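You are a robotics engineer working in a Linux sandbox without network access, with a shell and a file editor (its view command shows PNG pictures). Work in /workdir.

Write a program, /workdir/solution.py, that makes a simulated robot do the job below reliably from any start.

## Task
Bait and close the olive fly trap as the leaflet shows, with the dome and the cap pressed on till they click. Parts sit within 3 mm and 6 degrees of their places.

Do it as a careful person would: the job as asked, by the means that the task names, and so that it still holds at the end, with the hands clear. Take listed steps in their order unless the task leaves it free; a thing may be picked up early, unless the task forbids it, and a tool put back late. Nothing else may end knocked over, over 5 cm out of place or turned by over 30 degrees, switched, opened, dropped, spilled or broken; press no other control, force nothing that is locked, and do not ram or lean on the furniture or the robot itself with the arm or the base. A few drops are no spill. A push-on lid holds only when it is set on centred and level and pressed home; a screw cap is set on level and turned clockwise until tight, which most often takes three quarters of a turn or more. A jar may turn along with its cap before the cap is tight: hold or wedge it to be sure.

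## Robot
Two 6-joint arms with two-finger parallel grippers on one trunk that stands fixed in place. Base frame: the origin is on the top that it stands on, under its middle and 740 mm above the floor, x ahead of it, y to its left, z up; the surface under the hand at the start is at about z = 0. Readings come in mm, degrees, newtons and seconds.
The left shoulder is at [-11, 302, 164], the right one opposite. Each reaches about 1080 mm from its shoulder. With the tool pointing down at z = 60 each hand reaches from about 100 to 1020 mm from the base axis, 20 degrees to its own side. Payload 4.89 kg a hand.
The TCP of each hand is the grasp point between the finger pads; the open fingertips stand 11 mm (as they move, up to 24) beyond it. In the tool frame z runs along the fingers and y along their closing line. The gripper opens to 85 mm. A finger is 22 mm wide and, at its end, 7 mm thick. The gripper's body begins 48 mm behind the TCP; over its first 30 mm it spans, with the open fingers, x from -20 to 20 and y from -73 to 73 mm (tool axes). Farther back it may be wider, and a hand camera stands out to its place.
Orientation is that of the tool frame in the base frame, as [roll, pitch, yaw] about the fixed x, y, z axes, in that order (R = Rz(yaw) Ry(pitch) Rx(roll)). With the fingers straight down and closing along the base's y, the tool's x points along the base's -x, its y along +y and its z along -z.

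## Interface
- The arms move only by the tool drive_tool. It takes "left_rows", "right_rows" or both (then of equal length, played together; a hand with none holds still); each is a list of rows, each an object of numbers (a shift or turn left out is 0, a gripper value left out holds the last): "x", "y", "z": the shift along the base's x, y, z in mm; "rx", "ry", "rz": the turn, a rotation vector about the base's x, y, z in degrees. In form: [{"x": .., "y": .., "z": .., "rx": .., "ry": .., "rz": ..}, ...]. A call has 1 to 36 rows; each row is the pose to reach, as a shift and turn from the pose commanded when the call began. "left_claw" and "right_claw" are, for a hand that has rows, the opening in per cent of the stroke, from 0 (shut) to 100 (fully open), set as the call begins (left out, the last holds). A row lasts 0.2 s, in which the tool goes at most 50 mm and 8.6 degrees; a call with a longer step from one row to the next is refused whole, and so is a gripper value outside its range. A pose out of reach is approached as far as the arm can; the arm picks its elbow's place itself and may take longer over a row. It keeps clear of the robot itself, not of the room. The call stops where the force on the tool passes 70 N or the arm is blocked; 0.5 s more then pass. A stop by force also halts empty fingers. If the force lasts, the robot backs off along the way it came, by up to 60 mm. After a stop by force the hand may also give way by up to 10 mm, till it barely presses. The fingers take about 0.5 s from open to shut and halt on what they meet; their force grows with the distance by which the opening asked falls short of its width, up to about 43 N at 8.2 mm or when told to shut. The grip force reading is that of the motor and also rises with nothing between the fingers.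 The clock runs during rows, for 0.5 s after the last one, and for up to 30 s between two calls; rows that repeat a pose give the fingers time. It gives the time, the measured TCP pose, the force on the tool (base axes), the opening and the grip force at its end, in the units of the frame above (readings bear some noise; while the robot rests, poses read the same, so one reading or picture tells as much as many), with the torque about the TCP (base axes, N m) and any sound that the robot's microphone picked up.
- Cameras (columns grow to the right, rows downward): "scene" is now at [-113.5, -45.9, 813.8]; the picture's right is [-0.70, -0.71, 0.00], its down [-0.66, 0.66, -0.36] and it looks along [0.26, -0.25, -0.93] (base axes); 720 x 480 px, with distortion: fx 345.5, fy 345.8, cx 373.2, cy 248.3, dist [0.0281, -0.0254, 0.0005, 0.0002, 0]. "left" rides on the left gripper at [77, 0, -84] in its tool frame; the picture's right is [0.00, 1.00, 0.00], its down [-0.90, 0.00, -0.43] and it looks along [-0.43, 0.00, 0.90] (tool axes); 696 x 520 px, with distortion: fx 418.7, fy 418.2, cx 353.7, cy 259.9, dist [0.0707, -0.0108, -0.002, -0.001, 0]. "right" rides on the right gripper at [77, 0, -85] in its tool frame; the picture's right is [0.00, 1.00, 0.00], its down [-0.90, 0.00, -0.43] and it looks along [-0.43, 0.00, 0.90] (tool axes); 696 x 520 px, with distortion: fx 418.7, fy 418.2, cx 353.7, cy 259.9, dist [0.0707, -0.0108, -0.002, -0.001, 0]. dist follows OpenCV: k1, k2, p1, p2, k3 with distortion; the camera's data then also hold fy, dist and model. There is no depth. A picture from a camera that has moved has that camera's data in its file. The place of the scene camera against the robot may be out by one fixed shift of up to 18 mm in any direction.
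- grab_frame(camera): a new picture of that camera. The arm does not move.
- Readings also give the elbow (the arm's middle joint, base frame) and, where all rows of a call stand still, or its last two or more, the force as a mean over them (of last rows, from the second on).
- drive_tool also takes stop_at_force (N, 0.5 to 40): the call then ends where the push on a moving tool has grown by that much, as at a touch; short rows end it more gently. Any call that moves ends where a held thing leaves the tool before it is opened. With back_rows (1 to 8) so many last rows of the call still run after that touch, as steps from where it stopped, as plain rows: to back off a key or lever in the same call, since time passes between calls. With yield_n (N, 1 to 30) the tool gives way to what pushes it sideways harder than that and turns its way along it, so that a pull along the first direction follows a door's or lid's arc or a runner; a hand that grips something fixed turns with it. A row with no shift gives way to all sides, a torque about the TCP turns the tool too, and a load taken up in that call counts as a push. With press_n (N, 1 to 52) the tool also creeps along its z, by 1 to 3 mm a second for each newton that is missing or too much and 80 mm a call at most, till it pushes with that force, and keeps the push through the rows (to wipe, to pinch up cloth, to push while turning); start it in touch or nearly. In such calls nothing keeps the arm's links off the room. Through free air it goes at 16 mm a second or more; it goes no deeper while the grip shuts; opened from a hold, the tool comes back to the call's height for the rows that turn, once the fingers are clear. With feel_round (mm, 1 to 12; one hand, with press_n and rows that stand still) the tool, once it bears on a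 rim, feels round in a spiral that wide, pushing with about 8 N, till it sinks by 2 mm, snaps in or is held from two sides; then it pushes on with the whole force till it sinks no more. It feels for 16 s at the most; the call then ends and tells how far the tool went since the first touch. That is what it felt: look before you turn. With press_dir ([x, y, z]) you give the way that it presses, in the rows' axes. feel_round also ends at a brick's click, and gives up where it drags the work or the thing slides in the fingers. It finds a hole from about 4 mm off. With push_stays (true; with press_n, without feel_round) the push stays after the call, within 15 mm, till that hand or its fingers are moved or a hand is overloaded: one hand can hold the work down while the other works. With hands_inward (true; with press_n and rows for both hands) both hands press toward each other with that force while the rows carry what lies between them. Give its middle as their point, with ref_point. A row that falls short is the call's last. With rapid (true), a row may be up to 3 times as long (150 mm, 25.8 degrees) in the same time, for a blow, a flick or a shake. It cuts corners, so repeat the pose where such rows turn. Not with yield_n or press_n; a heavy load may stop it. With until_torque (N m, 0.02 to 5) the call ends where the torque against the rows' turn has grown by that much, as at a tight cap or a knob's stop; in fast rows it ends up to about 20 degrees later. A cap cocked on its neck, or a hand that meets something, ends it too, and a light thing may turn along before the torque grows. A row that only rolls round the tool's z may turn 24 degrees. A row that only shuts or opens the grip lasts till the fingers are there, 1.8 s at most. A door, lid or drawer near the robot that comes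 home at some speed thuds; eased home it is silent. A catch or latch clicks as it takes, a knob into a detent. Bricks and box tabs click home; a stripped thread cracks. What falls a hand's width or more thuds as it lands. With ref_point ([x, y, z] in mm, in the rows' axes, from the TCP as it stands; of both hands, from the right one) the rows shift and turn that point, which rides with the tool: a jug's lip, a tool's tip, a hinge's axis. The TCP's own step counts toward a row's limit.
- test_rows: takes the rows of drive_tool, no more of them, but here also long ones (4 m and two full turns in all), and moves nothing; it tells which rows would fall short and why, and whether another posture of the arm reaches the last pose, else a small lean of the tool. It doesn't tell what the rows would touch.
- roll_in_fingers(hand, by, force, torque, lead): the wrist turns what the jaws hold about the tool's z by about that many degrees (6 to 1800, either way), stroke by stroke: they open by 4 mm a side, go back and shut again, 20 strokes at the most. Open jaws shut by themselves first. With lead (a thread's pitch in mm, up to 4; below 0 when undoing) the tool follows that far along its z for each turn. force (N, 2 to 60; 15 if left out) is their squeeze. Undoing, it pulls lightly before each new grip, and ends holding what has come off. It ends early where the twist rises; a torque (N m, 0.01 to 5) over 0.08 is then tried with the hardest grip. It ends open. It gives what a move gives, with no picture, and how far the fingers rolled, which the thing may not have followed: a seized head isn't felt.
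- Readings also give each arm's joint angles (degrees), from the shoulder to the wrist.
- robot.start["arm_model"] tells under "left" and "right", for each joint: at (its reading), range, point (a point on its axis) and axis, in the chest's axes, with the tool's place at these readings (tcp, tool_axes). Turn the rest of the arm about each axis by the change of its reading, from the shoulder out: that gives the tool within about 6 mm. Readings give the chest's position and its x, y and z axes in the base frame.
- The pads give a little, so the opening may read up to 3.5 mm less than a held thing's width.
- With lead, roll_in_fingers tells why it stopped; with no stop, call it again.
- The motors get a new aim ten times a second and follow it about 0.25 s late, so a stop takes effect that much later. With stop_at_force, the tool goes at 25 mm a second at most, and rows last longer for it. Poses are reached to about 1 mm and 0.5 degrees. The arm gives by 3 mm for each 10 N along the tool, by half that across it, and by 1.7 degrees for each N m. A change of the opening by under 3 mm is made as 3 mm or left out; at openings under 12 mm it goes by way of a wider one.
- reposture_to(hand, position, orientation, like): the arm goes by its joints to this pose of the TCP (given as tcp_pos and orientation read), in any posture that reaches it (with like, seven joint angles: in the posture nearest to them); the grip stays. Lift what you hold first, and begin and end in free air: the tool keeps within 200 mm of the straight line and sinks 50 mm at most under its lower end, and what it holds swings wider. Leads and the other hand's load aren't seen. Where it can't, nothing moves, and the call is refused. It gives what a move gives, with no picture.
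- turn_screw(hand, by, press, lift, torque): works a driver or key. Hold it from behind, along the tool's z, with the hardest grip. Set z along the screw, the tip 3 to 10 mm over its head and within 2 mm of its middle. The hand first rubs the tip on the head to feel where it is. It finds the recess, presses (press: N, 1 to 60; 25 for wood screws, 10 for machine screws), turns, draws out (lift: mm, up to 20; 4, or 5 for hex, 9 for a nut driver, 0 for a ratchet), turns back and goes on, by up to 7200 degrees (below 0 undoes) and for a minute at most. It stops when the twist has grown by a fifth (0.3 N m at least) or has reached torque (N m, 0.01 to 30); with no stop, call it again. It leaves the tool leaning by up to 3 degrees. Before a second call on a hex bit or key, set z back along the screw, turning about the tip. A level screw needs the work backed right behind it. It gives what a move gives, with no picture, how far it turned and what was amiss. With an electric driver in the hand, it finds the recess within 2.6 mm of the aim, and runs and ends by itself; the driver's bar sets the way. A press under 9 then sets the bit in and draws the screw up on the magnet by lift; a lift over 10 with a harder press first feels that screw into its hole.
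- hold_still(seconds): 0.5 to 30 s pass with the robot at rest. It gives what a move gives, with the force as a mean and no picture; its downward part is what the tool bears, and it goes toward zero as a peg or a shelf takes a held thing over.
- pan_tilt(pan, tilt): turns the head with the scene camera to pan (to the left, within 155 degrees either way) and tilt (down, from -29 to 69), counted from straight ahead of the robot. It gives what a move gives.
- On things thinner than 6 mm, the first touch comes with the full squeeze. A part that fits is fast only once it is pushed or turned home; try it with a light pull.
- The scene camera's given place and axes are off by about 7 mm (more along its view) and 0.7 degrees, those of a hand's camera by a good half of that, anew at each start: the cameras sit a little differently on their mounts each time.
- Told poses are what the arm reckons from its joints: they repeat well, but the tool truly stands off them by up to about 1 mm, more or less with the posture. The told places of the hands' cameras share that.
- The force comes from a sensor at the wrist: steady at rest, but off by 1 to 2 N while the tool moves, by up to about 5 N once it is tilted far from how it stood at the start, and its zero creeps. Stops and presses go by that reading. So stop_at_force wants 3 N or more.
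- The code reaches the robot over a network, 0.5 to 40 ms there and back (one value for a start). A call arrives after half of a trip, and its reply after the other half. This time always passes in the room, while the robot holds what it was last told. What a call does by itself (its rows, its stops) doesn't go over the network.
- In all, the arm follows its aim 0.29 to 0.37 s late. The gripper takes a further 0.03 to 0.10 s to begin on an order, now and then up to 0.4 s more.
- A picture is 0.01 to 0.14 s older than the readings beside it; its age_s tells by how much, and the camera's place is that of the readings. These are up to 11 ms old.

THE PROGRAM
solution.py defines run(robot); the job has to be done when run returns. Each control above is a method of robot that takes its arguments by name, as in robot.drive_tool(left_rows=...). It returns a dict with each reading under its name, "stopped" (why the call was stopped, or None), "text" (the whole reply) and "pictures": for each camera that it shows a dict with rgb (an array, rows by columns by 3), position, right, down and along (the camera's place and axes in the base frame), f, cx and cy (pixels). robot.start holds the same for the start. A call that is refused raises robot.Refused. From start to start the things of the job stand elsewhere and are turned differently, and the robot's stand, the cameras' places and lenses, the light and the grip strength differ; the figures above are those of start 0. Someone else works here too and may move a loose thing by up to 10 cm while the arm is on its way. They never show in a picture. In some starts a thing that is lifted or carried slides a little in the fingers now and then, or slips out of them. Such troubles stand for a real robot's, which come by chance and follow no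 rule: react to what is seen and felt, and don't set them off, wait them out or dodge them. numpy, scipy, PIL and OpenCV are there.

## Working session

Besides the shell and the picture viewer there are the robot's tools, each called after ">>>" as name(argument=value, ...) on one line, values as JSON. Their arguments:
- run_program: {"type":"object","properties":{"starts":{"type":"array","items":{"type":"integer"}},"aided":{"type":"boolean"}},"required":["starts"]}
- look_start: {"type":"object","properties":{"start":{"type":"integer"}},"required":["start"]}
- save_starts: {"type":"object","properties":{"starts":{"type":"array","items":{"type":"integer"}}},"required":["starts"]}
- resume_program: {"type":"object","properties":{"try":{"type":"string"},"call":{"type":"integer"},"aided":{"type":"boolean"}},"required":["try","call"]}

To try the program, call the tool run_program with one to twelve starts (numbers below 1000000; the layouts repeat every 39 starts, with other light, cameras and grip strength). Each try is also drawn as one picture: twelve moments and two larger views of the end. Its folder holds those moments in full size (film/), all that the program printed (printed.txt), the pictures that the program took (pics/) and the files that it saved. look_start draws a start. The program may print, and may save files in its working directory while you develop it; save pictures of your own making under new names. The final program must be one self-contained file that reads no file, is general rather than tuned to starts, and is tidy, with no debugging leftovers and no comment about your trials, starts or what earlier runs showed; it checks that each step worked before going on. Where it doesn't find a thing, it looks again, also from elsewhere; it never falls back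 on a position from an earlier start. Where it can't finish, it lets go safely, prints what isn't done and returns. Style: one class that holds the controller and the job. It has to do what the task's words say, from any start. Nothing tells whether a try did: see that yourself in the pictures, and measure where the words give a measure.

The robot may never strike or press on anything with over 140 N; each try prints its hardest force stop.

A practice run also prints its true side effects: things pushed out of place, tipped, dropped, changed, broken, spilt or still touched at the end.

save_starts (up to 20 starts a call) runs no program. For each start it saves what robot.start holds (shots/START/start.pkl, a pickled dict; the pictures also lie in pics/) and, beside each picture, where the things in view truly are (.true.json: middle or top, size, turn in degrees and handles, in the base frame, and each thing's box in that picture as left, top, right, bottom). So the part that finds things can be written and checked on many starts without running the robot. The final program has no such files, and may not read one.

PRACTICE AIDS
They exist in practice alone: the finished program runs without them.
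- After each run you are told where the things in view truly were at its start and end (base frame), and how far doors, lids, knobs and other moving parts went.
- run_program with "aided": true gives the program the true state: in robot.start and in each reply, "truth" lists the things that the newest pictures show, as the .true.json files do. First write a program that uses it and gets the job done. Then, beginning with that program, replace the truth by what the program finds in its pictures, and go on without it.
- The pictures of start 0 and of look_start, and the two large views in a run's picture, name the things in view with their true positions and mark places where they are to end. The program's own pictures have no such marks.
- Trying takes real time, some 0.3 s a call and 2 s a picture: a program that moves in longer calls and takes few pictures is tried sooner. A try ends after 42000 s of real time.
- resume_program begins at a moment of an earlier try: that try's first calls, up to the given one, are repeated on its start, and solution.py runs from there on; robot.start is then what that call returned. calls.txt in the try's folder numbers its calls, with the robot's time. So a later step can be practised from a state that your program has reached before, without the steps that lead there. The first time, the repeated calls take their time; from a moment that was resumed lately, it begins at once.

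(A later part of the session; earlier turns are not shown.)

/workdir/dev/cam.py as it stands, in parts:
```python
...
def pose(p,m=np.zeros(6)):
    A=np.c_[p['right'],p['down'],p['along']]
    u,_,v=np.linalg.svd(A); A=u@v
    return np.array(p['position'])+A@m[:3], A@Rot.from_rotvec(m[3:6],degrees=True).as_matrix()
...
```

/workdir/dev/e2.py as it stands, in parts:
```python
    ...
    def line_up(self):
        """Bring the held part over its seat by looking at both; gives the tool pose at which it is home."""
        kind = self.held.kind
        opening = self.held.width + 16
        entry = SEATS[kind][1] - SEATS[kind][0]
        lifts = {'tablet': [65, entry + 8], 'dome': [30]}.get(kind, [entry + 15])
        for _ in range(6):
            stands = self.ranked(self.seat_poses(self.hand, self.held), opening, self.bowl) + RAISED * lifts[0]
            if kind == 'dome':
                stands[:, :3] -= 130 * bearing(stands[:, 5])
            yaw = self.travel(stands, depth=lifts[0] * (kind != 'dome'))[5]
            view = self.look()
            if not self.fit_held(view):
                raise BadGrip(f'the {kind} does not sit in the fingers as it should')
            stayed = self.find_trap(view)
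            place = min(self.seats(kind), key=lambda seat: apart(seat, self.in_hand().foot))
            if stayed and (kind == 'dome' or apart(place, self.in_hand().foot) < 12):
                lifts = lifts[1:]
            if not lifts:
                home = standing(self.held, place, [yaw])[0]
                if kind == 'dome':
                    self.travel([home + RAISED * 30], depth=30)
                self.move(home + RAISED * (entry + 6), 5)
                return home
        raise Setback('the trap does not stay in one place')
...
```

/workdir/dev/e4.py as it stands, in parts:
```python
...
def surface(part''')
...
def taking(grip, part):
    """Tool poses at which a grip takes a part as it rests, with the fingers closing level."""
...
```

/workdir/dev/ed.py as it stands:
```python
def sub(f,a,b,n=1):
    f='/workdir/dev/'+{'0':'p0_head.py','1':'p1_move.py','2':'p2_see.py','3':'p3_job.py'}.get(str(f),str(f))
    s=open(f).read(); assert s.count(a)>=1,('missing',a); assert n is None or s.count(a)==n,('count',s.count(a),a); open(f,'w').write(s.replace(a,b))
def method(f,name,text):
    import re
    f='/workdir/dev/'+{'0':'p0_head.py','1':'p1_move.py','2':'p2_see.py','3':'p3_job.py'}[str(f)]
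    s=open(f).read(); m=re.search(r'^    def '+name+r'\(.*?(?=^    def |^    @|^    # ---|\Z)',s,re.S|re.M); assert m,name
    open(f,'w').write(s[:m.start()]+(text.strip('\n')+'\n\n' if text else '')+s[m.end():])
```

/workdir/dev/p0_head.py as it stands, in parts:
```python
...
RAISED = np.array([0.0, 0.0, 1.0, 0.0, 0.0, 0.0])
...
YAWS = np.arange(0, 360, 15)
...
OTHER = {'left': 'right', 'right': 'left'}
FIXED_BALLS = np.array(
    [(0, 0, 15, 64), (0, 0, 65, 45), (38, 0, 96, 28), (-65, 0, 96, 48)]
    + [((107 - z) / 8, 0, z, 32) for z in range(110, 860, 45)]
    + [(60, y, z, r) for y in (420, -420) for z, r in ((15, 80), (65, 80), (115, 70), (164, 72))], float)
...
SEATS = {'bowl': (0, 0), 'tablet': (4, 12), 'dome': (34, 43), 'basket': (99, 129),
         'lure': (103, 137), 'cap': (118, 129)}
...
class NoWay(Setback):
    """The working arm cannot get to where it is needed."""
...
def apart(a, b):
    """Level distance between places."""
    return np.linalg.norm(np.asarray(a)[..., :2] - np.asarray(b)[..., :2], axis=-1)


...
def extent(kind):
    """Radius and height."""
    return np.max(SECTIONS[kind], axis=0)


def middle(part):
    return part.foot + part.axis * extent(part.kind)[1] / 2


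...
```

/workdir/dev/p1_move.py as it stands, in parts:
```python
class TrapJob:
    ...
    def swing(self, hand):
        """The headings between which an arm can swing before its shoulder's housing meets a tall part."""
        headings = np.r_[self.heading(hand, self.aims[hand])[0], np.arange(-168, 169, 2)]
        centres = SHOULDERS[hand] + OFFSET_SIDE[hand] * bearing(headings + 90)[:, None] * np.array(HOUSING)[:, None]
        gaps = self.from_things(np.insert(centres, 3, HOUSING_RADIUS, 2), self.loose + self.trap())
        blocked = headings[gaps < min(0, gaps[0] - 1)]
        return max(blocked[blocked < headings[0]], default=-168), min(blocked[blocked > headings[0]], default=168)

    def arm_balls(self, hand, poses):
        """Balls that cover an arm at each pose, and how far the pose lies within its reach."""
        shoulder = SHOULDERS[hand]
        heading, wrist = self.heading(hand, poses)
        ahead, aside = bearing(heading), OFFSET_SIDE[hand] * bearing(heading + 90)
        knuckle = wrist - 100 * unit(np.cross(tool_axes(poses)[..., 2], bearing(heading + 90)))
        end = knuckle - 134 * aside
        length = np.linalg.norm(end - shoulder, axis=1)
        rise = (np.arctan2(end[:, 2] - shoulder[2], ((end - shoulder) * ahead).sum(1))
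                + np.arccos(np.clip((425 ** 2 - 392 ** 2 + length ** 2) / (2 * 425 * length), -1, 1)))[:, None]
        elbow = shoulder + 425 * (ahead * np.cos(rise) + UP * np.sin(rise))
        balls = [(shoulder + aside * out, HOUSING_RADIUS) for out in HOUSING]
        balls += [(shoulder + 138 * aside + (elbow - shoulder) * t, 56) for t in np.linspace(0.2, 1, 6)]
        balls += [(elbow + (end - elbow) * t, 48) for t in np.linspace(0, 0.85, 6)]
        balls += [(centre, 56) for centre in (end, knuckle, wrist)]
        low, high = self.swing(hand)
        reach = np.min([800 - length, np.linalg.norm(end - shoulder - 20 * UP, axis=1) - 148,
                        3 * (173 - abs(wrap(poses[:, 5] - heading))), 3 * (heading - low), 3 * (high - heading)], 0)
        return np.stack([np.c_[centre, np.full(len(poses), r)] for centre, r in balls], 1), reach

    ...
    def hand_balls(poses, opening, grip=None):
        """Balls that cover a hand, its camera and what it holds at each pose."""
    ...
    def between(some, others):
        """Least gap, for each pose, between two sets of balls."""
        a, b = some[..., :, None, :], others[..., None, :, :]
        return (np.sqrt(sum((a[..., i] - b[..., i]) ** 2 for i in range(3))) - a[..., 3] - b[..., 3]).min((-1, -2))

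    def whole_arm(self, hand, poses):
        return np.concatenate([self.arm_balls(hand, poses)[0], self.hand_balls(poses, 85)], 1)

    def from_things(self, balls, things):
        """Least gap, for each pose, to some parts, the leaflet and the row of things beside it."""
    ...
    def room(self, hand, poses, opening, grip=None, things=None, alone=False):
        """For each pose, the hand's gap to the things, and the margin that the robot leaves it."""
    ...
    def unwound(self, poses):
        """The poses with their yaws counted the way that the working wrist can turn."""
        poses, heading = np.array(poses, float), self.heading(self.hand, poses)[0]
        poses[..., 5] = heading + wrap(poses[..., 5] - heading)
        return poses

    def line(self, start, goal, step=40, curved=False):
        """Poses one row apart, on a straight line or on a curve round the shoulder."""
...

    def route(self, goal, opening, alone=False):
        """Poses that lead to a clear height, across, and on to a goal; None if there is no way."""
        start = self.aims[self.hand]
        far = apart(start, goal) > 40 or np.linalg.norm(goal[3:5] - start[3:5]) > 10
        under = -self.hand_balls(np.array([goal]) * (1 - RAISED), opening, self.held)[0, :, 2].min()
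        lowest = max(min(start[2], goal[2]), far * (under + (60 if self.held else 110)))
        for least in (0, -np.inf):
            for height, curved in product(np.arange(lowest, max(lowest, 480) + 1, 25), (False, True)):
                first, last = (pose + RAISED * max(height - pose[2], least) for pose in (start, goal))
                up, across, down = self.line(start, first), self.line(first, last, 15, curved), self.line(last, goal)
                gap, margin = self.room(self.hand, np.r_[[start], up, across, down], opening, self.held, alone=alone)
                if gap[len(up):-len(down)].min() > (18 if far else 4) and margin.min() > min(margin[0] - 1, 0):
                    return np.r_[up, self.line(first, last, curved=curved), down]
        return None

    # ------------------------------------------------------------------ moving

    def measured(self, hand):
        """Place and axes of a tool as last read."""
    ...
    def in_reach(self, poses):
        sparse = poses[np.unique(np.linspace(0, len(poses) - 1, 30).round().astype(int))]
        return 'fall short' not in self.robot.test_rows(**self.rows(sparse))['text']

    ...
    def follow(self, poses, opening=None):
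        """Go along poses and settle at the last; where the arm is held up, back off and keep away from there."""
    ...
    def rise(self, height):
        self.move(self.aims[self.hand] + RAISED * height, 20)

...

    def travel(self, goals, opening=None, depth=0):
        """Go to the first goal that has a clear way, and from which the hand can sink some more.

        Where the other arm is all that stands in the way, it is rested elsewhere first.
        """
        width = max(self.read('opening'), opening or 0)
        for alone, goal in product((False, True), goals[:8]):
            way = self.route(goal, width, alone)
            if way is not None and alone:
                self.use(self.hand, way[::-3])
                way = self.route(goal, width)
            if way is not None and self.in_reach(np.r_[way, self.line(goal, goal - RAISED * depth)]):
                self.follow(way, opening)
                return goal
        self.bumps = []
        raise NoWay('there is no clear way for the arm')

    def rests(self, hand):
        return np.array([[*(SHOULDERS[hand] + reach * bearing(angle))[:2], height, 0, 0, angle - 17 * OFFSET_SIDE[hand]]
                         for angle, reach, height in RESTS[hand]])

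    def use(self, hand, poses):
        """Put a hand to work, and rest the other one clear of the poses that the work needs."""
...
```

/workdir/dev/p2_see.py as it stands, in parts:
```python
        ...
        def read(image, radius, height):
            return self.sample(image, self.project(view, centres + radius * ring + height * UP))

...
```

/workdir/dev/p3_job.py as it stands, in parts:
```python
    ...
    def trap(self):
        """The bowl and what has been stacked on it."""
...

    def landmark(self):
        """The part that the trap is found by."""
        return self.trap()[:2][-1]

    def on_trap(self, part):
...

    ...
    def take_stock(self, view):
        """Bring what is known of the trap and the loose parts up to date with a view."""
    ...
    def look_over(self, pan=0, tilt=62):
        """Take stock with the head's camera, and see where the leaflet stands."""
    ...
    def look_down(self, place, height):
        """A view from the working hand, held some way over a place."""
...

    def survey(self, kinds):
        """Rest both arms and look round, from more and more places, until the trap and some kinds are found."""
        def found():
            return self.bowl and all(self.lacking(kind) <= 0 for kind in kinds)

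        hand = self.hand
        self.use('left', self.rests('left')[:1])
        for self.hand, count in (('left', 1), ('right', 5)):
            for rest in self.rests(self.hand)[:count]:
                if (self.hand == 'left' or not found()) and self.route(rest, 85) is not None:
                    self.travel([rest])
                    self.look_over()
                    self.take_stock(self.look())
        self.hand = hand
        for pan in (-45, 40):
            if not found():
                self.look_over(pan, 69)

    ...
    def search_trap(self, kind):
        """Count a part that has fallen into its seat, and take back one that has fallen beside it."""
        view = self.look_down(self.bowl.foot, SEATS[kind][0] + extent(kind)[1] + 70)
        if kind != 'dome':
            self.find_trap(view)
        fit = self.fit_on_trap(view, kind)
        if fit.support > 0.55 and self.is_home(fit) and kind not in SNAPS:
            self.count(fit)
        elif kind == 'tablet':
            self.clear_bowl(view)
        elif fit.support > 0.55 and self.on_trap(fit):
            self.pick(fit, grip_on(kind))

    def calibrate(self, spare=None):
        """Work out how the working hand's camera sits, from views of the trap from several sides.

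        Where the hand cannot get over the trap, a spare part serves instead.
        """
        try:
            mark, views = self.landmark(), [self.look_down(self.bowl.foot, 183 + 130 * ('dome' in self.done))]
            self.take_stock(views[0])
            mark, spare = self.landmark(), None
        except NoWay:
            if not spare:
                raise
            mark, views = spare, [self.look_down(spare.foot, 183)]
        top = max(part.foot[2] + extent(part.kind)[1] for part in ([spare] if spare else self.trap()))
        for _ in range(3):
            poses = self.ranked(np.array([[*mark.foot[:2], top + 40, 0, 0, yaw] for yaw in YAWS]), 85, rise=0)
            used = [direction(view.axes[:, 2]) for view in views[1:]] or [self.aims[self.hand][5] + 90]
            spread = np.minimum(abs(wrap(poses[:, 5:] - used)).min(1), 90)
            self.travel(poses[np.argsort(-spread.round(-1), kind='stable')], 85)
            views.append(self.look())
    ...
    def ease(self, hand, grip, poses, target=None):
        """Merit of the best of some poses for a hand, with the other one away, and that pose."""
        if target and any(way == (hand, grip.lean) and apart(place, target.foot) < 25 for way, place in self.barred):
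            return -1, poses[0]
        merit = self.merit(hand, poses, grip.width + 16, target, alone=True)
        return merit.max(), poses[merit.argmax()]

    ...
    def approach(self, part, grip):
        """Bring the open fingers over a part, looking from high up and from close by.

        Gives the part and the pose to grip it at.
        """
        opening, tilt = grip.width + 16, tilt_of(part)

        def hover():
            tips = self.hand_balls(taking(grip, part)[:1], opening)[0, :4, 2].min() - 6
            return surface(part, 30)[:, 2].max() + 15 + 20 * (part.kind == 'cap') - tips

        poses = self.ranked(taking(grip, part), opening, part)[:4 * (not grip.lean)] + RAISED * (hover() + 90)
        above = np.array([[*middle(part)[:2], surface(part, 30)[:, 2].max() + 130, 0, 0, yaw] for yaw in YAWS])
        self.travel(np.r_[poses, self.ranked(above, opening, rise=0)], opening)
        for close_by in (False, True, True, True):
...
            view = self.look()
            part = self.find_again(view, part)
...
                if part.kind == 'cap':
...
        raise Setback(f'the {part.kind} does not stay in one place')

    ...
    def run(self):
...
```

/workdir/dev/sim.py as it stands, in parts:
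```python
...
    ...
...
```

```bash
            aimed = self.aims[self.hand] - RAISED * hover()
            view = self.look()
            part = self.find_again(view, part)
            if abs(tilt_of(part) - tilt) > 15:
                raise Setback(f'the {part.kind} does not rest as it seemed to')
            poses = taking(grip, part) if tilt_of(part) > 1 else standing(grip, part.foot, [aimed[5]])
            off = np.linalg.norm(np.c_[poses[:, :2] - aimed[:2], wrap(poses[:, 5] - aimed[5]) / 2], axis=1)
            if close_by and off.min() < 6:
                if part.kind == 'cap':
                    grip.loop = self.loop_angle(view, part) - aimed[5]
                return part, poses[off.argmin()]
            self.travel(self.ranked(taking(grip, part), opening, part) + RAISED * hover(), depth=hover())
        raise Setback(f'the {part.kind} does not stay in one place')

    def close_on(self, grip, widths, height):
        """Shut the fingers on a part that is to lie between two widths, and rise."""
        opening = self.read('opening')
        self.set_fingers(grip.width - 12)
        if not widths[0] < self.read('opening') < widths[1]:
            self.set_fingers(opening)
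            self.rise(height + 20)
            raise Setback(f'the fingers did not close on the {grip.kind}')
        self.held = grip
        self.rise(height)

    def pick(self, part, grip):
        """Take a part and lift it."""
        try:
            part, goal = self.approach(part, grip)
        except NoWay:
            self.barred.append(((self.hand, grip.lean), part.foot))
            raise
        above = np.r_[goal[:2], self.aims[self.hand][2], goal[3:]]
        self.move(above)
        self.forget(part)
        if not self.drive(np.r_[self.line(above, goal, 4), [goal]], stop_at_force=6):
            self.move(above, 20)
            raise Setback(f'the fingers met something on their way to the {part.kind}')
        self.close_on(grip, (grip.width - 8, grip.width + 3), 30 if self.on_trap(part) else 15)

    def clear_bowl(self, view):
        """Lift a tablet that lies loose in the bowl, with the fingers reaching down between its wall and its cone."""
        def strays():
            taken = [self.cup_place(self.bowl, cup) for cup in self.cups[self.filled]]
            return [middle(part) for part in self.spot(view, 'tablet', SEATS['tablet'][0])
                    if self.on_trap(part) and all(apart(middle(part), cup) > 12 for cup in taken)]

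        if not strays():
            return
        for height in (65, 7):
            stray = strays()[0]
            yaws = direction(stray - self.bowl.foot) + np.array([0, 180, 8, -8, 172, 188])
            place = self.bowl.foot + unit((stray - self.bowl.foot) * [1, 1, 0]) * 38 + (fingertip(33) + height) * UP
            poses = self.ranked(np.array([[*place, 0, 0, yaw] for yaw in yaws]), 33, self.bowl)
            if height > 50:
                self.travel(poses, 33, depth=58)
                view = self.look()
            if not len(poses) or not strays():
                raise Setback('the tablet in the bowl is out of reach')
        goal = poses[abs(wrap(poses[:, 5] - self.aims[self.hand][5])).argmin()]
        self.move(goal + RAISED * 45, 10)
        self.lower(goal, 45, 0)
        grip = grip_on('tablet')
        grip.sound = False
        self.close_on(grip, (15, 31), 50)

    def lower(self, goal, guided=0, past=3):
        """Sink in small steps to a pose, or a little past it, until something bears; gives the height left.

        Below some height the part is guided, and the steps may be longer.
        """
        self.unloaded = self.read('ft_force')[2]
        height = self.aims[self.hand][2] - goal[2]
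        while height > -past:
            height -= 5 if 7 < height < guided else 2
            if not self.drive(np.array([goal + RAISED * height])) or self.push() > 2.5:
                break
        return self.read('tcp_pos')[2] - goal[2]

    def push(self):
        return self.read('ft_force')[2] - self.unloaded

    def press(self):
        """Push down, harder and harder, until a click is heard; tells whether one was."""
        for _ in range(20):
            if self.clicked or self.push() > 55:
                break
            self.drive(np.array([self.aims[self.hand] - RAISED * 1.5]), loaded=True)
        return self.clicked

    def release(self, spare, height):
        """Take the load off, open the fingers by some mm and rise."""
        self.drive(np.array([self.aims[self.hand] + RAISED * max(0.3 * self.push() - 0.3, 0)] * 2), loaded=True)
        width, self.held = max(self.held.width, self.read('opening')), None
        self.set_fingers(width + spare)
        self.rise(height)

    def set_down(self, taker):
        """Set the held part on the work top, where the taker can get at it."""
        grip = self.held
        place = self.free_place(self.hand, grip, taker, self.aims[self.hand])
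        if place is None:
            raise Setback(f'there is no free place for the {grip.kind}')
        poses = self.ranked(setting(grip, place), grip.width + 16, alone=True)
        yaw = self.travel(poses + RAISED * 60, depth=60)[5]
        sure = self.fit_held(self.look())
        goal = setting(grip, place, [yaw])[0]
        self.move(goal + RAISED * (6 if sure else 14), 10)
        if self.lower(goal, past=12) > 12:
            self.rise(40)
            raise Setback('something lies where the part was to be set down')
        part = resting(grip.kind, place, grip.tilt, yaw + 180 * (grip.lean > 0))
        part.doubt = 10
        self.loose.append(part)
        self.release(16, 70)

    def bring(self, part, taker):
        """Move a part, with whichever hand can get at it, to where the taker can; stand it up as far as one grip allows."""
        tilt, options = tilt_of(part), []
        leans = (0, 15, 30, 45) if tilt < 1 else (35, 45, 55, 90, 110, 130)
        for hand, lean in product(SHOULDERS, {sign * lean for lean in leans for sign in (1, -1)}):
            merit, pose = self.ease_of_taking(hand, part, lean)
            for end in (0,) + FALLS[part.kind]:
                strain = abs(pose[4]) + abs(abs(lean) - end)
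                if merit > 0 and end < tilt + 5:
                    options.append((merit - 0.15 * strain - 0.5 * end + 5 * (hand == self.hand), hand, lean, end, pose))
        for _, hand, lean, end, pose in sorted(options, key=lambda option: -option[0])[:12]:
            grip = grip_on(part.kind, lean)
            grip.sound, grip.tilt = False, end
            if self.free_place(hand, grip, taker, part.foot) is not None:
                self.use(hand, pose[None])
                if hand not in self.calibrated:
                    return self.calibrate(part)
                self.pick(part, grip)
                return self.set_down(taker)
        self.forget(part)
        self.barred = []
        raise Setback(f'no hand can get at the {part.kind}')

    def fetch(self, kind):
        """Take a part of a kind with a hand that can seat it, or do what that needs first."""
        hand, part, poses = self.choose(kind)
        if poses is None:
            return self.bring(part, hand)
        if kind == 'dome' and any(self.hemmed_in(arm) for arm in SHOULDERS):
            for other in self.loose:
                if self.ease_of_taking(hand, other)[0] < 0:
                    return self.bring(other, hand)
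        self.use(hand, poses)
        if hand not in self.calibrated:
            return self.calibrate()
        return self.pick(part, grip_on(kind))

    def line_up(self):
        """Bring the held part over its seat by looking at both; gives the tool pose at which it is home."""
        kind = self.held.kind
        opening = self.held.width + 16
        entry = SEATS[kind][1] - SEATS[kind][0]
        lifts = {'tablet': [65, entry + 8], 'dome': [30]}.get(kind, [entry + 15])
        for _ in range(6):
            stands = self.ranked(self.seat_poses(self.hand, self.held), opening, self.bowl, alone=True) + RAISED * lifts[0]
            if kind == 'dome':
                stands[:, :3] -= 130 * bearing(stands[:, 5])
                clear = np.min(self.room(self.hand, stands, opening, self.held, alone=True), 0)
                stands = stands[np.argsort(clear < 15, kind='stable')]
            yaw = self.travel(stands, depth=lifts[0] * (kind != 'dome'))[5]
            view = self.look()
            if not self.fit_held(view):
                self.held.sound = False
                raise Setback(f'the {kind} does not sit in the fingers as it should')
            stayed = self.find_trap(view)
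            place = min(self.seats(kind), key=lambda seat: apart(seat, self.in_hand().foot))
            if stayed and (kind == 'dome' or apart(place, self.in_hand().foot) < 12):
                lifts = lifts[1:]
            if not lifts:
                home = standing(self.held, place, [yaw])[0]
                if kind == 'dome':
                    self.travel([home + RAISED * 30], depth=30)
                self.move(home + RAISED * (entry + 6), 5)
                return home
        raise Setback('the trap does not stay in one place')

    def is_home(self, part):
        return tilt_of(part) < 6 and any(np.linalg.norm(part.foot - seat) < 3 for seat in self.seats(part.kind))

    def count(self, part):
        """Note that a part is in its place."""
        if part.kind == 'tablet':
            self.filled.append(abs(wrap(self.cups - direction(part.foot - self.bowl.foot))).argmin())
        self.done.append(part.kind)
        self.bumps = []

    def seat(self):
        """Put the held part in its place, press it home if it snaps on, and check it."""
        kind = self.held.kind
        try:
            home = self.line_up()
        except NoWay:
            self.held.sound = False
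            raise
        self.clicked = False
        entry = SEATS[kind][1] - SEATS[kind][0]
        left = self.lower(home, entry - 6)
        if not (-3 < left < 3.5 and (kind not in SNAPS or self.press())):
            self.held.sound = False
            self.move(home + RAISED * (entry + 12), 5)
            raise Setback(f'the {kind} did not go home')
        part = self.in_hand()
        self.release(4.6 if kind == 'tablet' else 14, 50)
        if kind not in SNAPS:
            view = self.look()
            self.find_trap(view)
            part = self.fit_on_trap(view, kind)
            if part.support < 0.45 or not self.is_home(part):
                self.upset.add(kind)
                raise Setback(f'the {kind} does not sit right')
        self.count(part)

    # ------------------------------------------------------------------ the job

    def advance(self, kind):
        """Do the next thing that brings a part of a kind nearer to its place."""
        if self.held:
            return self.seat() if self.held.sound else self.set_down(self.hand)
        if not self.bowl or self.lacking(kind) > 0 and (kind in self.upset or all(p.kind != kind for p in self.loose)):
            return self.search(kind)
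        self.look_over()
        return self.fetch(kind) if any(part.kind == kind for part in self.loose) else None

    def stand_back(self):
        """Raise the working hand and look again."""
        with suppress(Setback, self.robot.Refused):
            self.take_stock(self.look_down(self.aims[self.hand], 300))
        self.look_over()

    def run(self):
        for self.hand in SHOULDERS:
            self.drive(self.line(self.aims[self.hand], self.aims[self.hand] + RAISED * max(450 - self.aims[self.hand][2], 0)))
        self.look_over()
        with suppress(Setback, self.robot.Refused):
            self.survey(STEPS)
        setbacks = 0
        for _ in range(80):
            if len(self.done) == len(STEPS) or setbacks > 14:
                break
            try:
                self.advance(STEPS[len(self.done)])
            except (Setback, self.robot.Refused) as setback:
                print(f'Setback: {setback}.')
                setbacks += 1
                self.stand_back()
        for _ in range(3):
            with suppress(Setback, self.robot.Refused):
                if self.held:
                    self.set_down(self.hand)
        with suppress(Setback, self.robot.Refused):
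            self.rise(max(280 - self.aims[self.hand][2], 0))
        undone = STEPS[len(self.done):]
        print(f"Not done: {', '.join(undone)}." if undone else 'The trap is baited and closed.')


E
sed -i 's/^from functools import lru_cache/from contextlib import suppress\nfrom functools import lru_cache/' p0_head.py
sed -i "s/'use','step')/'use','advance','search','search_trap','clear_bowl','stand_back')/; s/for k in ('mounts',/for k in ('upset','mounts',/" dbg.py
./build.sh
cat > sim.py <<'E'
"""Kinematic dry run of the planner: python3 sim.py first last seed [drop]"""
import sys,pickle,time,io,contextlib,traceback
from plan_test import *
np.set_printoptions(precision=0,suppress=True,linewidth=200)
class Refused(Exception): pass
class Sim(TrapJob):
    def __init__(s,n,seed,drop):
        s.rng=rng=np.random.default_rng(seed*100+n); W=world(n)
        super().__init__(SimpleNamespace(start=dict(st),Refused=Refused,pan_tilt=lambda **k:None))
        s.true=W.loose; s.tb=W.bowl; s.tl=W.leaflet; s.tc=W.cups; s.ev=[]; s.worst=[99,99]; s.drop=drop; s.rowsn=0; s.grasped=None
        if seed:
            things=s.true+[s.tb]
            for k in rng.permutation(len(things))[:3]:
                p=things[k]
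                for _ in range(50):
                    q=p.foot+bearing(rng.uniform(0,360))*rng.uniform(30,100); r=extent(p.kind)[0]
                    if s.ok(q,r,p): p.foot=q; break
            s.tc=s.tc+rng.uniform(0,120)
        if drop:
            p=s.true[rng.integers(len(s.true))]; t=rng.choice(FALLS[p.kind][:2]); q=resting(p.kind,p.foot,t,rng.uniform(0,360)); p.foot,p.axis=q.foot,q.axis; s.ev.append(f'[{p.kind} {t} {p.foot[:2]}]')
        s.aims={'left':np.array([560,100.,450,0,0,0]),'right':np.array([560,-280.,450,0,0,0])}; s.sync()
    def ok(s,q,r,p):
        return (all(apart(q,o.foot)>r+extent(o.kind)[0]+25 for o in s.true+[s.tb] if o is not p) and (q-s.tl.foot)@bearing(s.tl.yaw)<-r-30
          and all(apart(q,sh)>r+(115 if p.kind=='bowl' else 100) for sh in SHOULDERS.values()) and apart(q,0*q)>r+75 and q[0]>-20+r and q[1]>-560)
    def sync(s):
        for h,a in s.aims.items():
            s.reading[h+'_tcp_pos']=a[:3].copy(); s.reading[h+'_orientation']=Rotation.from_matrix(tool_axes(a)).as_euler('xyz',degrees=True)
    def drive(s,poses,opening=None,loaded=False,**k):
        s.rowsn+=len(poses)
        if opening is not None: s.reading[s.hand+'_opening']=opening
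        P=np.r_[[s.aims[s.hand]],poses]; U=s.unwound(P)
        if abs(np.diff(U[:,5])).max()>8.6: s.ev.append('YAWJUMP')
        if s.bowl:
            g,m=s.room(s.hand,poses,s.read('opening'),s.held)
            if m.min()<s.worst[1]: s.worst[1]=m.min(); s.where=(sys._getframe(3).f_code.co_name,s.hand,poses[m.argmin()])
        s.aims[s.hand]=poses[-1].copy(); s.sync(); return True
    def in_reach(s,poses): return s.room(s.hand,poses,30,things=[])[1].min()>-10
    def look(s,c=None): return SimpleNamespace(axes=np.column_stack([UP,UP,bearing(s.aims[s.hand][5])]))
    def spot_leaflet(s,v): s.tl.score=1; return s.tl
    def take_stock(s,v):
        s.loose=list(s.true); s.bowl=s.tb
    def find_again(s,v,p): s.take_stock(v); return min((o for o in s.loose if o.kind==p.kind),key=lambda o:apart(o.foot,p.foot))
    def find_trap(s,v): s.cups=s.tc; return True
    def fit_held(s,v): return True
    def fit_on_trap(s,v,k): p=s.last; p.support=1; return p
    def refine(s,v,p,*a,**k): p.support=1; return p
    def centre_on(s,v,p): return p
    def loop_angle(s,v,c): return s.rng.uniform(0,180)
    def overlap(s,v,p): return SimpleNamespace(bare=float(p.foot[0]>120))
    def lower(s,goal,*a,**k): s.drive(s.line(s.aims[s.hand],goal)); return 0
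    def press(s): return True
    def push(s): return 0
    def close_on(s,grip,w,h):
        s.held=grip; s.reading[s.hand+'_opening']=grip.width; m=middle(s.in_hand()); p=min(s.true,key=lambda o:np.linalg.norm(middle(o)-m))
        assert np.linalg.norm(middle(p)-m)<1 and abs(p.axis@s.in_hand().axis)>.999,'grasp'
        s.true=[o for o in s.true if o is not p]; s.ev.append(s.hand[0].upper()+grip.kind[0]+(f'{grip.lean}>{grip.tilt}' if not grip.sound else '')); s.rise(h)
    def release(s,sp,h):
        s.last=p=s.in_hand()
        if not s.on_trap(p):
            assert abs(surface(p,5)[:,2].min())<.5 and np.linalg.norm(p.foot-s.loose[-1].foot)<1,'set'; s.true.append(s.loose[-1])
        super().release(sp,h)
if __name__=='__main__':
  a=[int(x) for x in sys.argv[1:]]; bad=0
  for n in range(a[0],a[1]+1):
    J=Sim(n,a[2],len(a)>3 and a[3]); t=time.time(); o=io.StringIO()
    try:
        with contextlib.redirect_stdout(o): J.run()
    except Exception: o.write(traceback.format_exc(limit=-3))
    L=o.getvalue().strip().split('\n'); ok=len(J.done)==7
    if not ok or len(L)>1 or J.worst[1]<-3 or len(J.ev)>7+2*(len(a)>3) or 'v' in __import__('os').environ.get('V',''):
        print(n,'OK ' if ok else 'BAD',' '.join(J.ev),f'rows {J.rowsn} m{J.worst[1]:.0f}',J.where if J.worst[1]<-3 else '',f'{time.time()-t:.0f}s',list(dict.fromkeys(x.replace('Setback: ','') for x in L[:-1]+L[-1:]*(not ok))),flush=True)
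E
(python3 sim.py 0 19 0 > s1.txt 2>&1 &  python3 sim.py 20 38 0 > s2.txt 2>&1; wait); cat s1.txt s2.txt | cut -c1-400
```

```text
1439 ../solution.py
1 OK  Rt Rt Lt Rc0>0 Ld Lb Ll Lc rows 879 m10  2s ['there is no clear way for the arm.']
2 OK  Rt Rt Rt Rd Rb Rl Rc15>0 Lc rows 722 m6  2s []
13 OK  Rt Rt Lt Rc0>0 Ld Lb Ll Lc rows 891 m-10 ('rise', 'left', array([ 298., -383.,  280.,    0.,    0.,    7.])) 1s []
16 BAD Rt Rt rows 338 m25  1s ['there is no clear way for the arm.', 'Not done: tablet, dome, basket, lure, cap.']
19 OK  Rt Rt Lt-15>0 Lt Rd Rb Rl Rc rows 759 m7  2s ['there is no clear way for the arm.']
20 OK  Lt Lt Lt Rd0>0 Rc0>0 Ld Lb Ll Lc rows 903 m1  3s ['there is no clear way for the arm.']
24 BAD Lt Lt Lt rows 639 m5  3s ['there is no clear way for the arm.', 'Not done: dome, basket, lure, cap.']
25 OK  Rt Lt Rt0>0 Lt Rl0>0 Ld Lb Ll Lc rows 1016 m2  2s []
27 BAD Lt Lt Lt rows 652 m3  3s ['there is no clear way for the arm.', 'Not done: dome, basket, lure, cap.']
31 OK  Rt Lt Lt Rd Rb Ll Lc Lc rows 870 m2  4s ['there is no clear way for the arm.']
32 OK  Rt Rt Lt Rc0>0 Ld Lb Ll Lc rows 798 m6  2s []
38 OK  Rt Lt Lt Rl15>0 Rc15>0 Ld Lb Ll Lc rows 944 m2  2s ['there is no clear way for the arm.']
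```

```bash
cd /workdir/dev && cat > sim_why.py <<'E'
from sim import *
def terms(J,hand,P,opening):
    arm,reach=J.arm_balls(hand,P); tool=J.hand_balls(P,opening,J.held); idle=J.whole_arm(OTHER[hand],J.aims[OTHER[hand]][None])
    d=dict(gap=J.from_things(tool,J.loose+J.trap()),reach=reach,self=J.between(tool,arm[:,:8]),armth=J.from_things(arm[:,2:],J.loose+J.trap()),fixT=J.between(tool,FIXED_BALLS),fixA=J.between(arm[:,8:],FIXED_BALLS),idle=J.between(np.concatenate([tool,arm],1),idle))
    return ' '.join(f'{k}={v.min():.0f}' for k,v in d.items() if v.min()<19)
class W(Sim):
    n=0
    def travel(s,goals,opening=None,depth=0):
        try: return super().travel(goals,opening,depth)
        except NoWay:
            s.n+=1
            if s.n<=2:
                h=s.hand; a=s.aims[h]; o=opening or s.read('opening')
                print(' NOWAY in',[sys._getframe(k).f_code.co_name for k in (1,2,3)],s.ev,h,'from',a,'idle',s.aims[OTHER[h]],'goals',len(goals),'swing',s.swing(h),'bowl',s.bowl.foot[:2],'start:',terms(s,h,a[None],o),file=sys.stderr)
                for g in goals[:2]:
                    hi=lambda p:np.r_[p[:2],max(p[2],260),p[3:]]
                    print('   goal',g,terms(s,h,g[None],o),'| line',terms(s,h,s.line(hi(a),hi(g),15),o),'| curve',terms(s,h,s.line(hi(a),hi(g),15,True),o),'| route',s.route(g,o,True) is not None,file=sys.stderr)
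            raise
for a in sys.argv[1:]:
    v=[int(x) for x in a.split(':')]+[0,0]; print('==',a,file=sys.stderr); J=W(*v[:3])
    with contextlib.redirect_stdout(io.StringIO()): J.run()
E
python3 sim_why.py 1 16 19 20 24 27 31 38 2>&1 | cut -c1-330
```

```text
== 1
 NOWAY in ['approach', 'pick', 'bring'] ['Rt', 'Rt', 'Lt'] left from [ 232. -286.   89.    0.    0. -170.] idle [ -59. -864.  450.    0.    0. -122.] goals 0 swing (-168, 168) bowl [ 272. -279.] start: 
== 16
 NOWAY in ['look_down', 'calibrate', 'fetch'] ['Rt', 'Rt'] left from [364. 116. 620.   0.   0. -28.] idle [324. -43. 600.   0.   0.  38.] goals 0 swing (-168, 168) bowl [ 318. -425.] start: 
 NOWAY in ['look_down', 'calibrate', 'fetch'] ['Rt', 'Rt'] left from [364. 116. 300.   0.   0. -15.] idle [324. -43. 600.   0.   0.  38.] goals 0 swing (-168, 168) bowl [ 318. -425.] start: 
== 19
 NOWAY in ['approach', 'pick', 'bring'] ['Rt', 'Rt'] right from [ 200. -203.   89.    0.    0.  147.] idle [364. 116. 620.   0.   0. -28.] goals 0 swing (-168, 168) bowl [ 234. -225.] start: 
== 20
 NOWAY in ['approach', 'pick', 'bring'] ['Lt', 'Lt', 'Lt'] left from [ 179. -213.   89.    0.    0.  103.] idle [324. -43. 600.   0.   0.  38.] goals 0 swing (-168, 168) bowl [ 188. -253.] start: reach=8
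 NOWAY in ['look_down', 'calibrate', 'bring'] ['Lt', 'Lt', 'Lt'] right from [324. -43. 600.   0.   0.  38.] idle [ 179. -213.  300.    0.    0.   90.] goals 0 swing (-168, 168) bowl [ 188. -253.] start: idle=16
== 24
 NOWAY in ['calibrate', 'bring', 'fetch'] ['Lt', 'Lt', 'Lt'] right from [ 239. -393.  183.    0.    0.  -30.] idle [364. 116. 620.   0.   0. -28.] goals 0 swing (-168, 168) bowl [ 239. -393.] start: 
 NOWAY in ['calibrate', 'bring', 'fetch'] ['Lt', 'Lt', 'Lt'] right from [ 239. -393.  183.    0.    0.  -30.] idle [364. 116. 620.   0.   0. -28.] goals 0 swing (-168, 168) bowl [ 239. -393.] start: 
== 27
 NOWAY in ['calibrate', 'bring', 'fetch'] ['Lt', 'Lt', 'Lt'] right from [ 190. -301.  183.    0.    0.    0.] idle [364. 116. 620.   0.   0. -28.] goals 0 swing (-168, 168) bowl [ 190. -301.] start: 
 NOWAY in ['calibrate', 'bring', 'fetch'] ['Lt', 'Lt', 'Lt'] right from [ 190. -301.  183.    0.    0.    0.] idle [364. 116. 620.   0.   0. -28.] goals 0 swing (-168, 168) bowl [ 190. -301.] start: 
== 31
 NOWAY in ['line_up', 'seat', 'advance'] ['Rt', 'Lt', 'Lt', 'Rd', 'Rb', 'Ll', 'Lc'] left from [ 340. -403.   48.    0.    0.   60.] idle [ 504. -301.  600.    0.    0.   -2.] goals 5 swing (-168, 168) bowl [ 291. -245.] start: 
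   goal [ 291. -245.  177.    0.    0.   63.] gap=6 | line reach=-18 | curve reach=-18 | route False
   goal [ 291. -245.  177.    0.    0.    3.] gap=6 | line reach=-18 | curve reach=-18 | route False
 NOWAY in ['look_down', 'stand_back', 'run'] ['Rt', 'Lt', 'Lt', 'Rd', 'Rb', 'Ll', 'Lc'] left from [ 340. -403.   48.    0.    0.   60.] idle [ 504. -301.  600.    0.    0.   -2.] goals 0 swing (-168, 168) bowl [ 291. -245.] start: 
== 38
 NOWAY in ['approach', 'pick', 'bring'] ['Rt', 'Lt', 'Lt'] left from [ 178. -218.   89.    0.    0. -222.] idle [324. -43. 600.   0.   0.  38.] goals 0 swing (-168, 168) bowl [ 208. -245.] start: 
 NOWAY in ['approach', 'pick', 'bring'] ['Rt', 'Lt', 'Lt'] left from [ 178. -218.  300.    0.    0. -225.] idle [324. -43. 600.   0.   0.  38.] goals 0 swing (-168, 168) bowl [ 208. -245.] start: idle=17
```

```bash
cd /workdir/dev && cat > e5.py <<'E'
from ed import *
method(1,'route','''
    def route(self, goal, opening, alone=False):
        """Poses that lead to a clear height, across, and on to a goal; None if there is no way."""
        start = self.aims[self.hand]
        far = apart(start, goal) > 40 or np.linalg.norm(goal[3:5] - start[3:5]) > 10
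        under = -self.hand_balls(np.array([goal]) * (1 - RAISED), opening, self.held)[0, :, 2].min()
        lowest = max(min(start[2], goal[2]), far * (under + (60 if self.held else 110)))
        heights = np.arange(lowest, max(lowest, 480) + 1, 25)
        spans = [(max(h, start[2]), max(h, goal[2])) for h in heights] + [(h, h) for h in heights]
        spans += [pair for h in heights[1:8] for pair in ((lowest, h), (h, lowest))]
        for span, curved in product(dict.fromkeys(spans), (False, True)):
            first, last = (pose + RAISED * (height - pose[2]) for pose, height in zip((start, goal), span))
            up, across, down = self.line(start, first), self.line(first, last, 15, curved), self.line(last, goal)
            gap, margin = self.room(self.hand, np.r_[[start], up, across, down], opening, self.held, alone=alone)
            if gap[len(up):-len(down)].min() > (18 if far else 4) and margin.min() > min(margin[0] - 1, 0):
                return np.r_[up, self.line(first, last, curved=curved), down]
        return None
''')
method(1,'merit','''
    def merit(self, hand, poses, opening, target=None, rise=80):
        """How well a hand can go straight down to each pose at a target, with the other arm away; below zero it cannot."""
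        spared = [target] + self.trap() * bool(target and self.on_trap(target))
        things = [thing for thing in self.loose + self.trap() if not any(
            other and other.kind == thing.kind and apart(other.foot, thing.foot) < 1 for other in spared)]
        column = np.concatenate([poses + RAISED * rise * share for share in (0, 0.3, 0.6, 1)])
        gap, margin = (v.reshape(4, -1).min(0) for v in self.room(hand, column, opening, things=things, alone=True))
        facing = np.cos(np.radians(poses[:, 5] - self.leaflet.yaw))
        worth = np.minimum(gap, 20) + 0.4 * np.minimum(margin, 30) + 2 * (1 + facing)
        return np.where((gap > 0) & (margin > 0), worth, np.minimum(gap, margin) - 1)
''')
method(1,'ranked','''
    def ranked(self, poses, opening, target=None, rise=80):
        """The poses that the working hand can go down to, the best and nearest first."""
        merit = self.merit(self.hand, poses, opening, target, rise)
        turns = abs(self.unwound(poses)[:, 5] - self.unwound(self.aims[self.hand])[5])
        return poses[[i for i in np.argsort(0.03 * turns - merit) if merit[i] > 0]]

    def over(self, place, heights):
        """Poses with the fingers straight down over a place, at the first of some heights that the hand can get to."""
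        for height in heights:
            poses = self.ranked(np.array([[*place[:2], height, 0, 0, yaw] for yaw in YAWS]), 85, rise=0)
            if len(poses):
                break
        return poses
''')
sub(3,"grip.width + 16, target, alone=True)","grip.width + 16, target)")
sub(3,"grip.width + 16, alone=True)","grip.width + 16)")
sub(3,"opening, self.bowl, alone=True)","opening, self.bowl)")
method(3,'look_down','')
sub(3,"        view = self.look_down(self.bowl.foot, SEATS[kind][0] + extent(kind)[1] + 70)\n",
"""        self.travel(self.over(self.bowl.foot, SEATS[kind][0] + extent(kind)[1] + np.array([100, 75, 50])))
        view = self.look()
""")
sub(3,"""            self.take_stock(self.look_down(self.aims[self.hand], 300))
""","""            self.travel(np.r_[self.over(self.aims[self.hand], (300, 250))[:4], self.rests(self.hand)])
            self.take_stock(self.look())
""")
sub(3,"            self.rise(max(280 - self.aims[self.hand][2], 0))\n","            self.travel(self.rests(self.hand))\n")
s=open('p3_job.py').read(); i=s.index('    def calibrate('); j=s.index('        for _ in range(3):',i); k=s.index('            used =',j)
s=s[:i]+'''    def calibrate(self, part):
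        """Work out how the working hand's camera sits, from views of the trap from several sides.

        Where the hand cannot get over the trap, the part that it is to take serves instead.
        """
        top = max(piece.foot[2] + extent(piece.kind)[1] for piece in self.trap())
        by_trap = len(self.over(self.bowl.foot, [top + 40])) > 8
        top = top if by_trap else surface(part, 30)[:, 2].max() + 20
        self.travel(self.over((self.bowl if by_trap else part).foot, top + np.array([140, 100, 60])), 85)
        views = [self.look()]
        self.take_stock(views[0])
        mark = self.landmark() if by_trap else part
        for _ in range(3):
            poses = self.over(mark.foot, top + np.array([40, 70, 100]))
'''+s[k:]
s=s.replace("        if not spare:\n","        if by_trap:\n").replace("return self.calibrate()","return self.calibrate(part)")
open('p3_job.py','w').write(s)
sub(3,'''        poses = self.ranked(taking(grip, part), opening, part)[:4 * (not grip.lean)] + RAISED * (hover() + 90)
        above = np.array([[*middle(part)[:2], surface(part, 30)[:, 2].max() + 130, 0, 0, yaw] for yaw in YAWS])
        self.travel(np.r_[poses, self.ranked(above, opening, rise=0)], opening)
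''','''        poses = self.ranked(taking(grip, part), opening, part)[:3] + RAISED * hover()
        above = self.over(middle(part), [surface(part, 30)[:, 2].max() + 130])[:3]
        high = np.r_[above, poses + RAISED * 90] if grip.lean else np.r_[poses + RAISED * 90, above]
        self.travel(np.r_[high, poses[:2] + RAISED * 30], opening)
''')
E
python3 e5.py; cat > par.sh <<'E'
#!/bin/bash
cd /workdir/dev; export OMP_NUM_THREADS=1 OPENBLAS_NUM_THREADS=1
python3 sim.py 0 19 "$@" > s1.txt 2>&1 &  python3 sim.py 20 38 "$@" > s2.txt 2>&1; wait; cat s1.txt s2.txt | sed "s/^/s$1 /" | cut -c1-330
E
chmod +x par.sh; ./par.sh 0; for s in 1 2 3; do ./par.sh $s | grep -E "BAD|\['|m-"; done
```

```text
s0 1 OK  Rt Rt Lt Lc15>0 Ld Lb Ll Lc rows 795 m10  1s []
s0 2 OK  Rt Rt Rt Rd Rb Rl Rc15>0 Lc rows 734 m6  2s []
s0 13 OK  Rt Rt Lt Rc0>0 Ld Lb Ll Lc rows 906 m5  2s []
s0 19 OK  Rt Rt Rt45>0 Lt Rd Rb Rl Rc rows 772 m7  2s []
s0 20 OK  Lt Lt Lt Ld15>0 Rc0>0 Ld Lb Ll Lc rows 918 m2  2s []
s0 24 OK  Lt Lt Lt Rd0>0 Ld Lb Ll Lc rows 834 m5  2s []
s0 25 OK  Rt Lt Rt0>0 Lt Rl0>0 Ld Lb Ll Lc rows 1030 m2  2s []
s0 27 OK  Lt Lt Lt Rb0>0 Rc15>0 Ld Lb Ll Lc rows 951 m3  3s []
s0 32 OK  Rt Rt Lt Rc0>0 Ld Lb Ll Lc rows 810 m6  3s []
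s0 38 OK  Rt Lt Lt Ll-15>0 Rc15>0 Ld Lb Ll Lc rows 928 m7  2s []
s1 31 OK  Rt Lt Lt-15>0 Lt Rd Rb Ll-15>0 Ll Lc rows 1031 m1  12s ['there is no clear way for the arm.']
s2 12 OK  Rt Rt Rt-15>0 Rt Rd Rb15>0 Rb Rl Rc rows 817 m-2  6s ['there is no clear way for the arm.']
s2 13 BAD Lt Lt rows 500 m0  93s ['there is no clear way for the arm.', 'Not done: tablet, dome, basket, lure, cap.']
s2 25 OK  Rt Lt Lt-30>0 Lt Ld Lb Ll Lc rows 936 m-8 ('bring', 'right', array([ 404., -204.,  600.,    0.,    0.,   15.])) 21s ['there is no clear way for the arm.']
s3 13 OK  Rt Lt Lt15>0 Lt Rc0>0 Ld Lb Ll Lc rows 1120 m6  8s ['there is no clear way for the arm.']
s3 16 BAD Rt Rt rows 328 m13  1s ['no hand reaches the place of the tablet.', 'Not done: tablet, dome, basket, lure, cap.']
```

```bash
cd /workdir/dev && timeout 500 python3 sim_why.py 31:1 12:2 25:2 13:3 13:2 2>&1 | cut -c1-300; cat > t9.py <<'E'
from sim import *
J=Sim(16,3,0); print(J.tb.foot,J.tc)
E
python3 t9.py
```

```text
== 31:1
 NOWAY in ['approach', 'pick', 'fetch'] ['Rt', 'Lt'] left from [  40. -196.  152.    0.    0.  -15.] idle [324. -43. 600.   0.   0.  38.] goals 23 swing (-168, 168) bowl [ 291. -245.] start: idle=1
   goal [  37. -198.   61.    0.    0.   30.] gap=19 idle=-38 | line idle=-12 | curve idle=-12 | route True
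   goal [  37. -197.   61.    0.    0.   15.] gap=19 idle=-19 | line idle=-12 | curve idle=-12 | route True
== 12:2
 NOWAY in ['approach', 'pick', 'fetch'] ['Rt', 'Rt', 'Rt-15>0', 'Rt', 'Rd'] right from [135. 261. 168.   0.   0. -45.] idle [364. 116. 620.   0.   0. -28.] goals 23 swing (-168, 168) bowl [384. 281.] start: idle=1
   goal [135. 261.  74.   0.   0. 345.] gap=18 idle=-34 | line idle=-25 | curve idle=-25 | route True
   goal [135. 261.  74.   0.   0.   0.] gap=18 idle=-33 | line idle=-25 | curve idle=-25 | route True
== 25:2
 NOWAY in ['approach', 'pick', 'fetch'] ['Rt', 'Lt'] left from [ 280. -344.   89.    0.    0.  -69.] idle [324. -43. 600.   0.   0.  38.] goals 8 swing (-168, 168) bowl [ 265. -306.] start: 
   goal [  72. -275.  151.    0.    0.  285.] idle=-28 | line idle=-39 | curve idle=-39 | route True
   goal [  72. -276.  151.    0.    0.  300.] idle=-29 | line idle=-40 | curve idle=-40 | route True
 NOWAY in ['approach', 'pick', 'bring'] ['Rt', 'Lt'] left from [ 280. -344.  300.    0.    0.  -15.] idle [324. -43. 600.   0.   0.  38.] goals 8 swing (-168, 168) bowl [ 265. -306.] start: reach=19
   goal [  73. -278.  152.    0.    0.   45.] idle=-36 | line idle=-39 | curve idle=-39 | route True
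   goal [  73. -278.  152.    0.    0.  300.] idle=-28 | line idle=-39 | curve idle=-39 | route True
== 13:3
 NOWAY in ['approach', 'pick', 'fetch'] ['Rt', 'Lt'] left from [ 280. -420.   89.    0.    0. -116.] idle [324. -43. 600.   0.   0.  38.] goals 8 swing (-168, 168) bowl [ 298. -383.] start: 
   goal [  -6. -258.  151.    0.    0.  345.] idle=-71 | line reach=-20 idle=-83 | curve reach=-24 idle=-87 | route True
   goal [  -1. -256.  151.    0.    0.  240.] idle=-69 | line reach=-20 idle=-80 | curve reach=-24 idle=-84 | route True
== 13:2
 NOWAY in ['approach', 'pick', 'fetch'] ['Lt'] left from [ 258. -302.   89.    0.    0.   42.] idle [ 281. -265.  600.    0.    0.   18.] goals 8 swing (-168, 168) bowl [ 228. -329.] start: 
   goal [  15. -286.  151.    0.    0.  315.] idle=-90 | line idle=-52 | curve idle=-52 | route True
   goal [  16. -286.  151.    0.    0.  300.] idle=-90 | line idle=-52 | curve idle=-52 | route True
 NOWAY in ['approach', 'pick', 'bring'] ['Lt', 'Lt'] left from [ 236. -369.   89.    0.    0.  -78.] idle [ 504. -301.  450.    0.    0.   -2.] goals 8 swing (-168, 168) bowl [ 228. -329.] start: 
   goal [  17. -289.  152.    0.    0.  315.] idle=-82 | line idle=-90 | curve idle=-89 | route True
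   goal [  17. -289.  152.    0.    0.  300.] idle=-82 | line idle=-90 | curve idle=-89 | route True
[ 318. -425.    0.] [-37.  83. 203.]
```

```bash
cd /workdir/dev && cat > e6.py <<'E'
from ed import *
method(1,'use','''
    @contextmanager
    def other_hand(self):
        """Let the idle hand be the working one for a while."""
        self.hand, held, self.held = OTHER[self.hand], self.held, None
        try:
            yield
        finally:
            self.hand, self.held = OTHER[self.hand], held

    def go(self, goal, opening=None, depth=0):
        """Go to a pose if there is a clear way and the hand can sink some more there; tells whether it did."""
        way = self.route(goal, max(self.read('opening'), opening or 0))
        if way is None or not self.in_reach(np.r_[way, self.line(goal, goal - RAISED * depth)]):
            return False
        self.follow(way, opening)
        return True

    def make_room(self, poses):
        """Rest the idle arm clear of the poses that the work needs; the working arm stands back for that if need be."""
        idle = OTHER[self.hand]
        work = self.whole_arm(self.hand, np.concatenate([poses + RAISED * h for h in (0, 80, 160)])).reshape(-1, 4)
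        rests = self.rests(idle)
        far = np.linalg.norm(rests[:, :3] - self.aims[idle][:3], axis=1)
        gaps = np.minimum(self.between(self.whole_arm(idle, rests), work), 70)
        for i in np.argsort(0.01 * far - gaps):
            with self.other_hand():
                if far[i] < 5 or self.go(rests[i]):
                    return
                hindered = self.route(rests[i], 85, alone=True) is not None
            if hindered and gaps[gaps < gaps[i]].max(initial=0) < 20 and any(map(self.go, self.rests(self.hand))):
                with self.other_hand():
                    if self.go(rests[i]):
                        return
''')
method(1,'travel','''
    def travel(self, goals, opening=None, depth=0):
        """Go to the first of some goals that can be got to, if need be after moving the idle arm."""
        for goal in goals[:8]:
            if self.go(goal, opening, depth):
                return goal
        for goal in goals[:4]:
            way = self.route(goal, max(self.read('opening'), opening or 0), alone=True)
            if way is not None:
                self.make_room(np.r_[[goal], way[:len(way) // 2:-3]])
                if self.go(goal, opening, depth):
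                    return goal
        self.bumps = []
        raise NoWay('there is no clear way for the arm')
''')
sub(1,"hindered and gaps[gaps < gaps[i]].max(initial=0) < 20 and any(","hindered and any(")
sub(1,"800 - length","806 - length")
sub(0,"import suppress","import contextmanager, suppress")
sub(3,"                self.use(hand, pose[None])\n","                self.hand = hand\n                self.make_room(pose[None])\n")
sub(3,"        self.use(hand, poses)\n","        self.hand = hand\n        self.make_room(poses)\n")
sub(3,'''        hand = self.hand
        self.use('left', self.rests('left')[:1])
        for self.hand, count in (('left', 1), ('right', 5)):
            for rest in self.rests(self.hand)[:count]:
                if (self.hand == 'left' or not found()) and self.route(rest, 85) is not None:
                    self.travel([rest])
                    self.look_over()
''','''        hand, self.hand = self.hand, 'left'
        self.make_room(self.rests('left')[:1])
        for self.hand, count in (('left', 1), ('right', 5)):
            for rest in self.rests(self.hand)[:count]:
                if (self.hand == 'left' or not found()) and self.go(rest):
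                    self.look_over()
''')
sub('dbg.py',"'use',","'make_room',")
# keep the order of the moving section readable
s=open('p1_move.py').read()
import re
def cut(s,start,end):
    i=s.index(start); j=s.index(end,i+1); return s[:i]+s[j:], s[i:j]
s,go=cut(s,'    def go(','    def make_room')
s=s.replace('    def travel(',go+'    def travel(')
open('p1_move.py','w').write(s)
E
python3 e6.py; ./par.sh 0 | grep -E "BAD|\['|m-"; for s in 1 2 3 4 5; do ./par.sh $s | grep -E "BAD|\['|m-"; done
```

```text
s1 7 OK  Rt Rt Rt Ld Lb Ll Rc rows 724 m19  3s ['there is no clear way for the arm.']
s1 17 OK  Rt Rt Rt-15>0 Rt Rd Lb15>0 Lb Rl Rc rows 845 m0  5s ['there is no clear way for the arm.']
s2 12 OK  Rt Rt Rt-15>0 Rt Rd Rb15>0 Rb Rl Rc rows 817 m-2  7s ['there is no clear way for the arm.']
s4 24 BAD Lt Lt rows 558 m2  1s ['no hand reaches the place of the tablet.', 'Not done: tablet, dome, basket, lure, cap.']
s4 37 OK  Rt Rt Lt-30>0 Lt Ld Lb Ll Lc rows 906 m11  17s ['there is no clear way for the arm.']
s5 8 OK  Rt Rt Rt Rd Lb Ll Lc15>0 Lc rows 843 m1  3s ['there is no clear way for the arm.']
s5 16 BAD Rt Rt rows 327 m17  1s ['no hand reaches the place of the tablet.', 'Not done: tablet, dome, basket, lure, cap.']
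```

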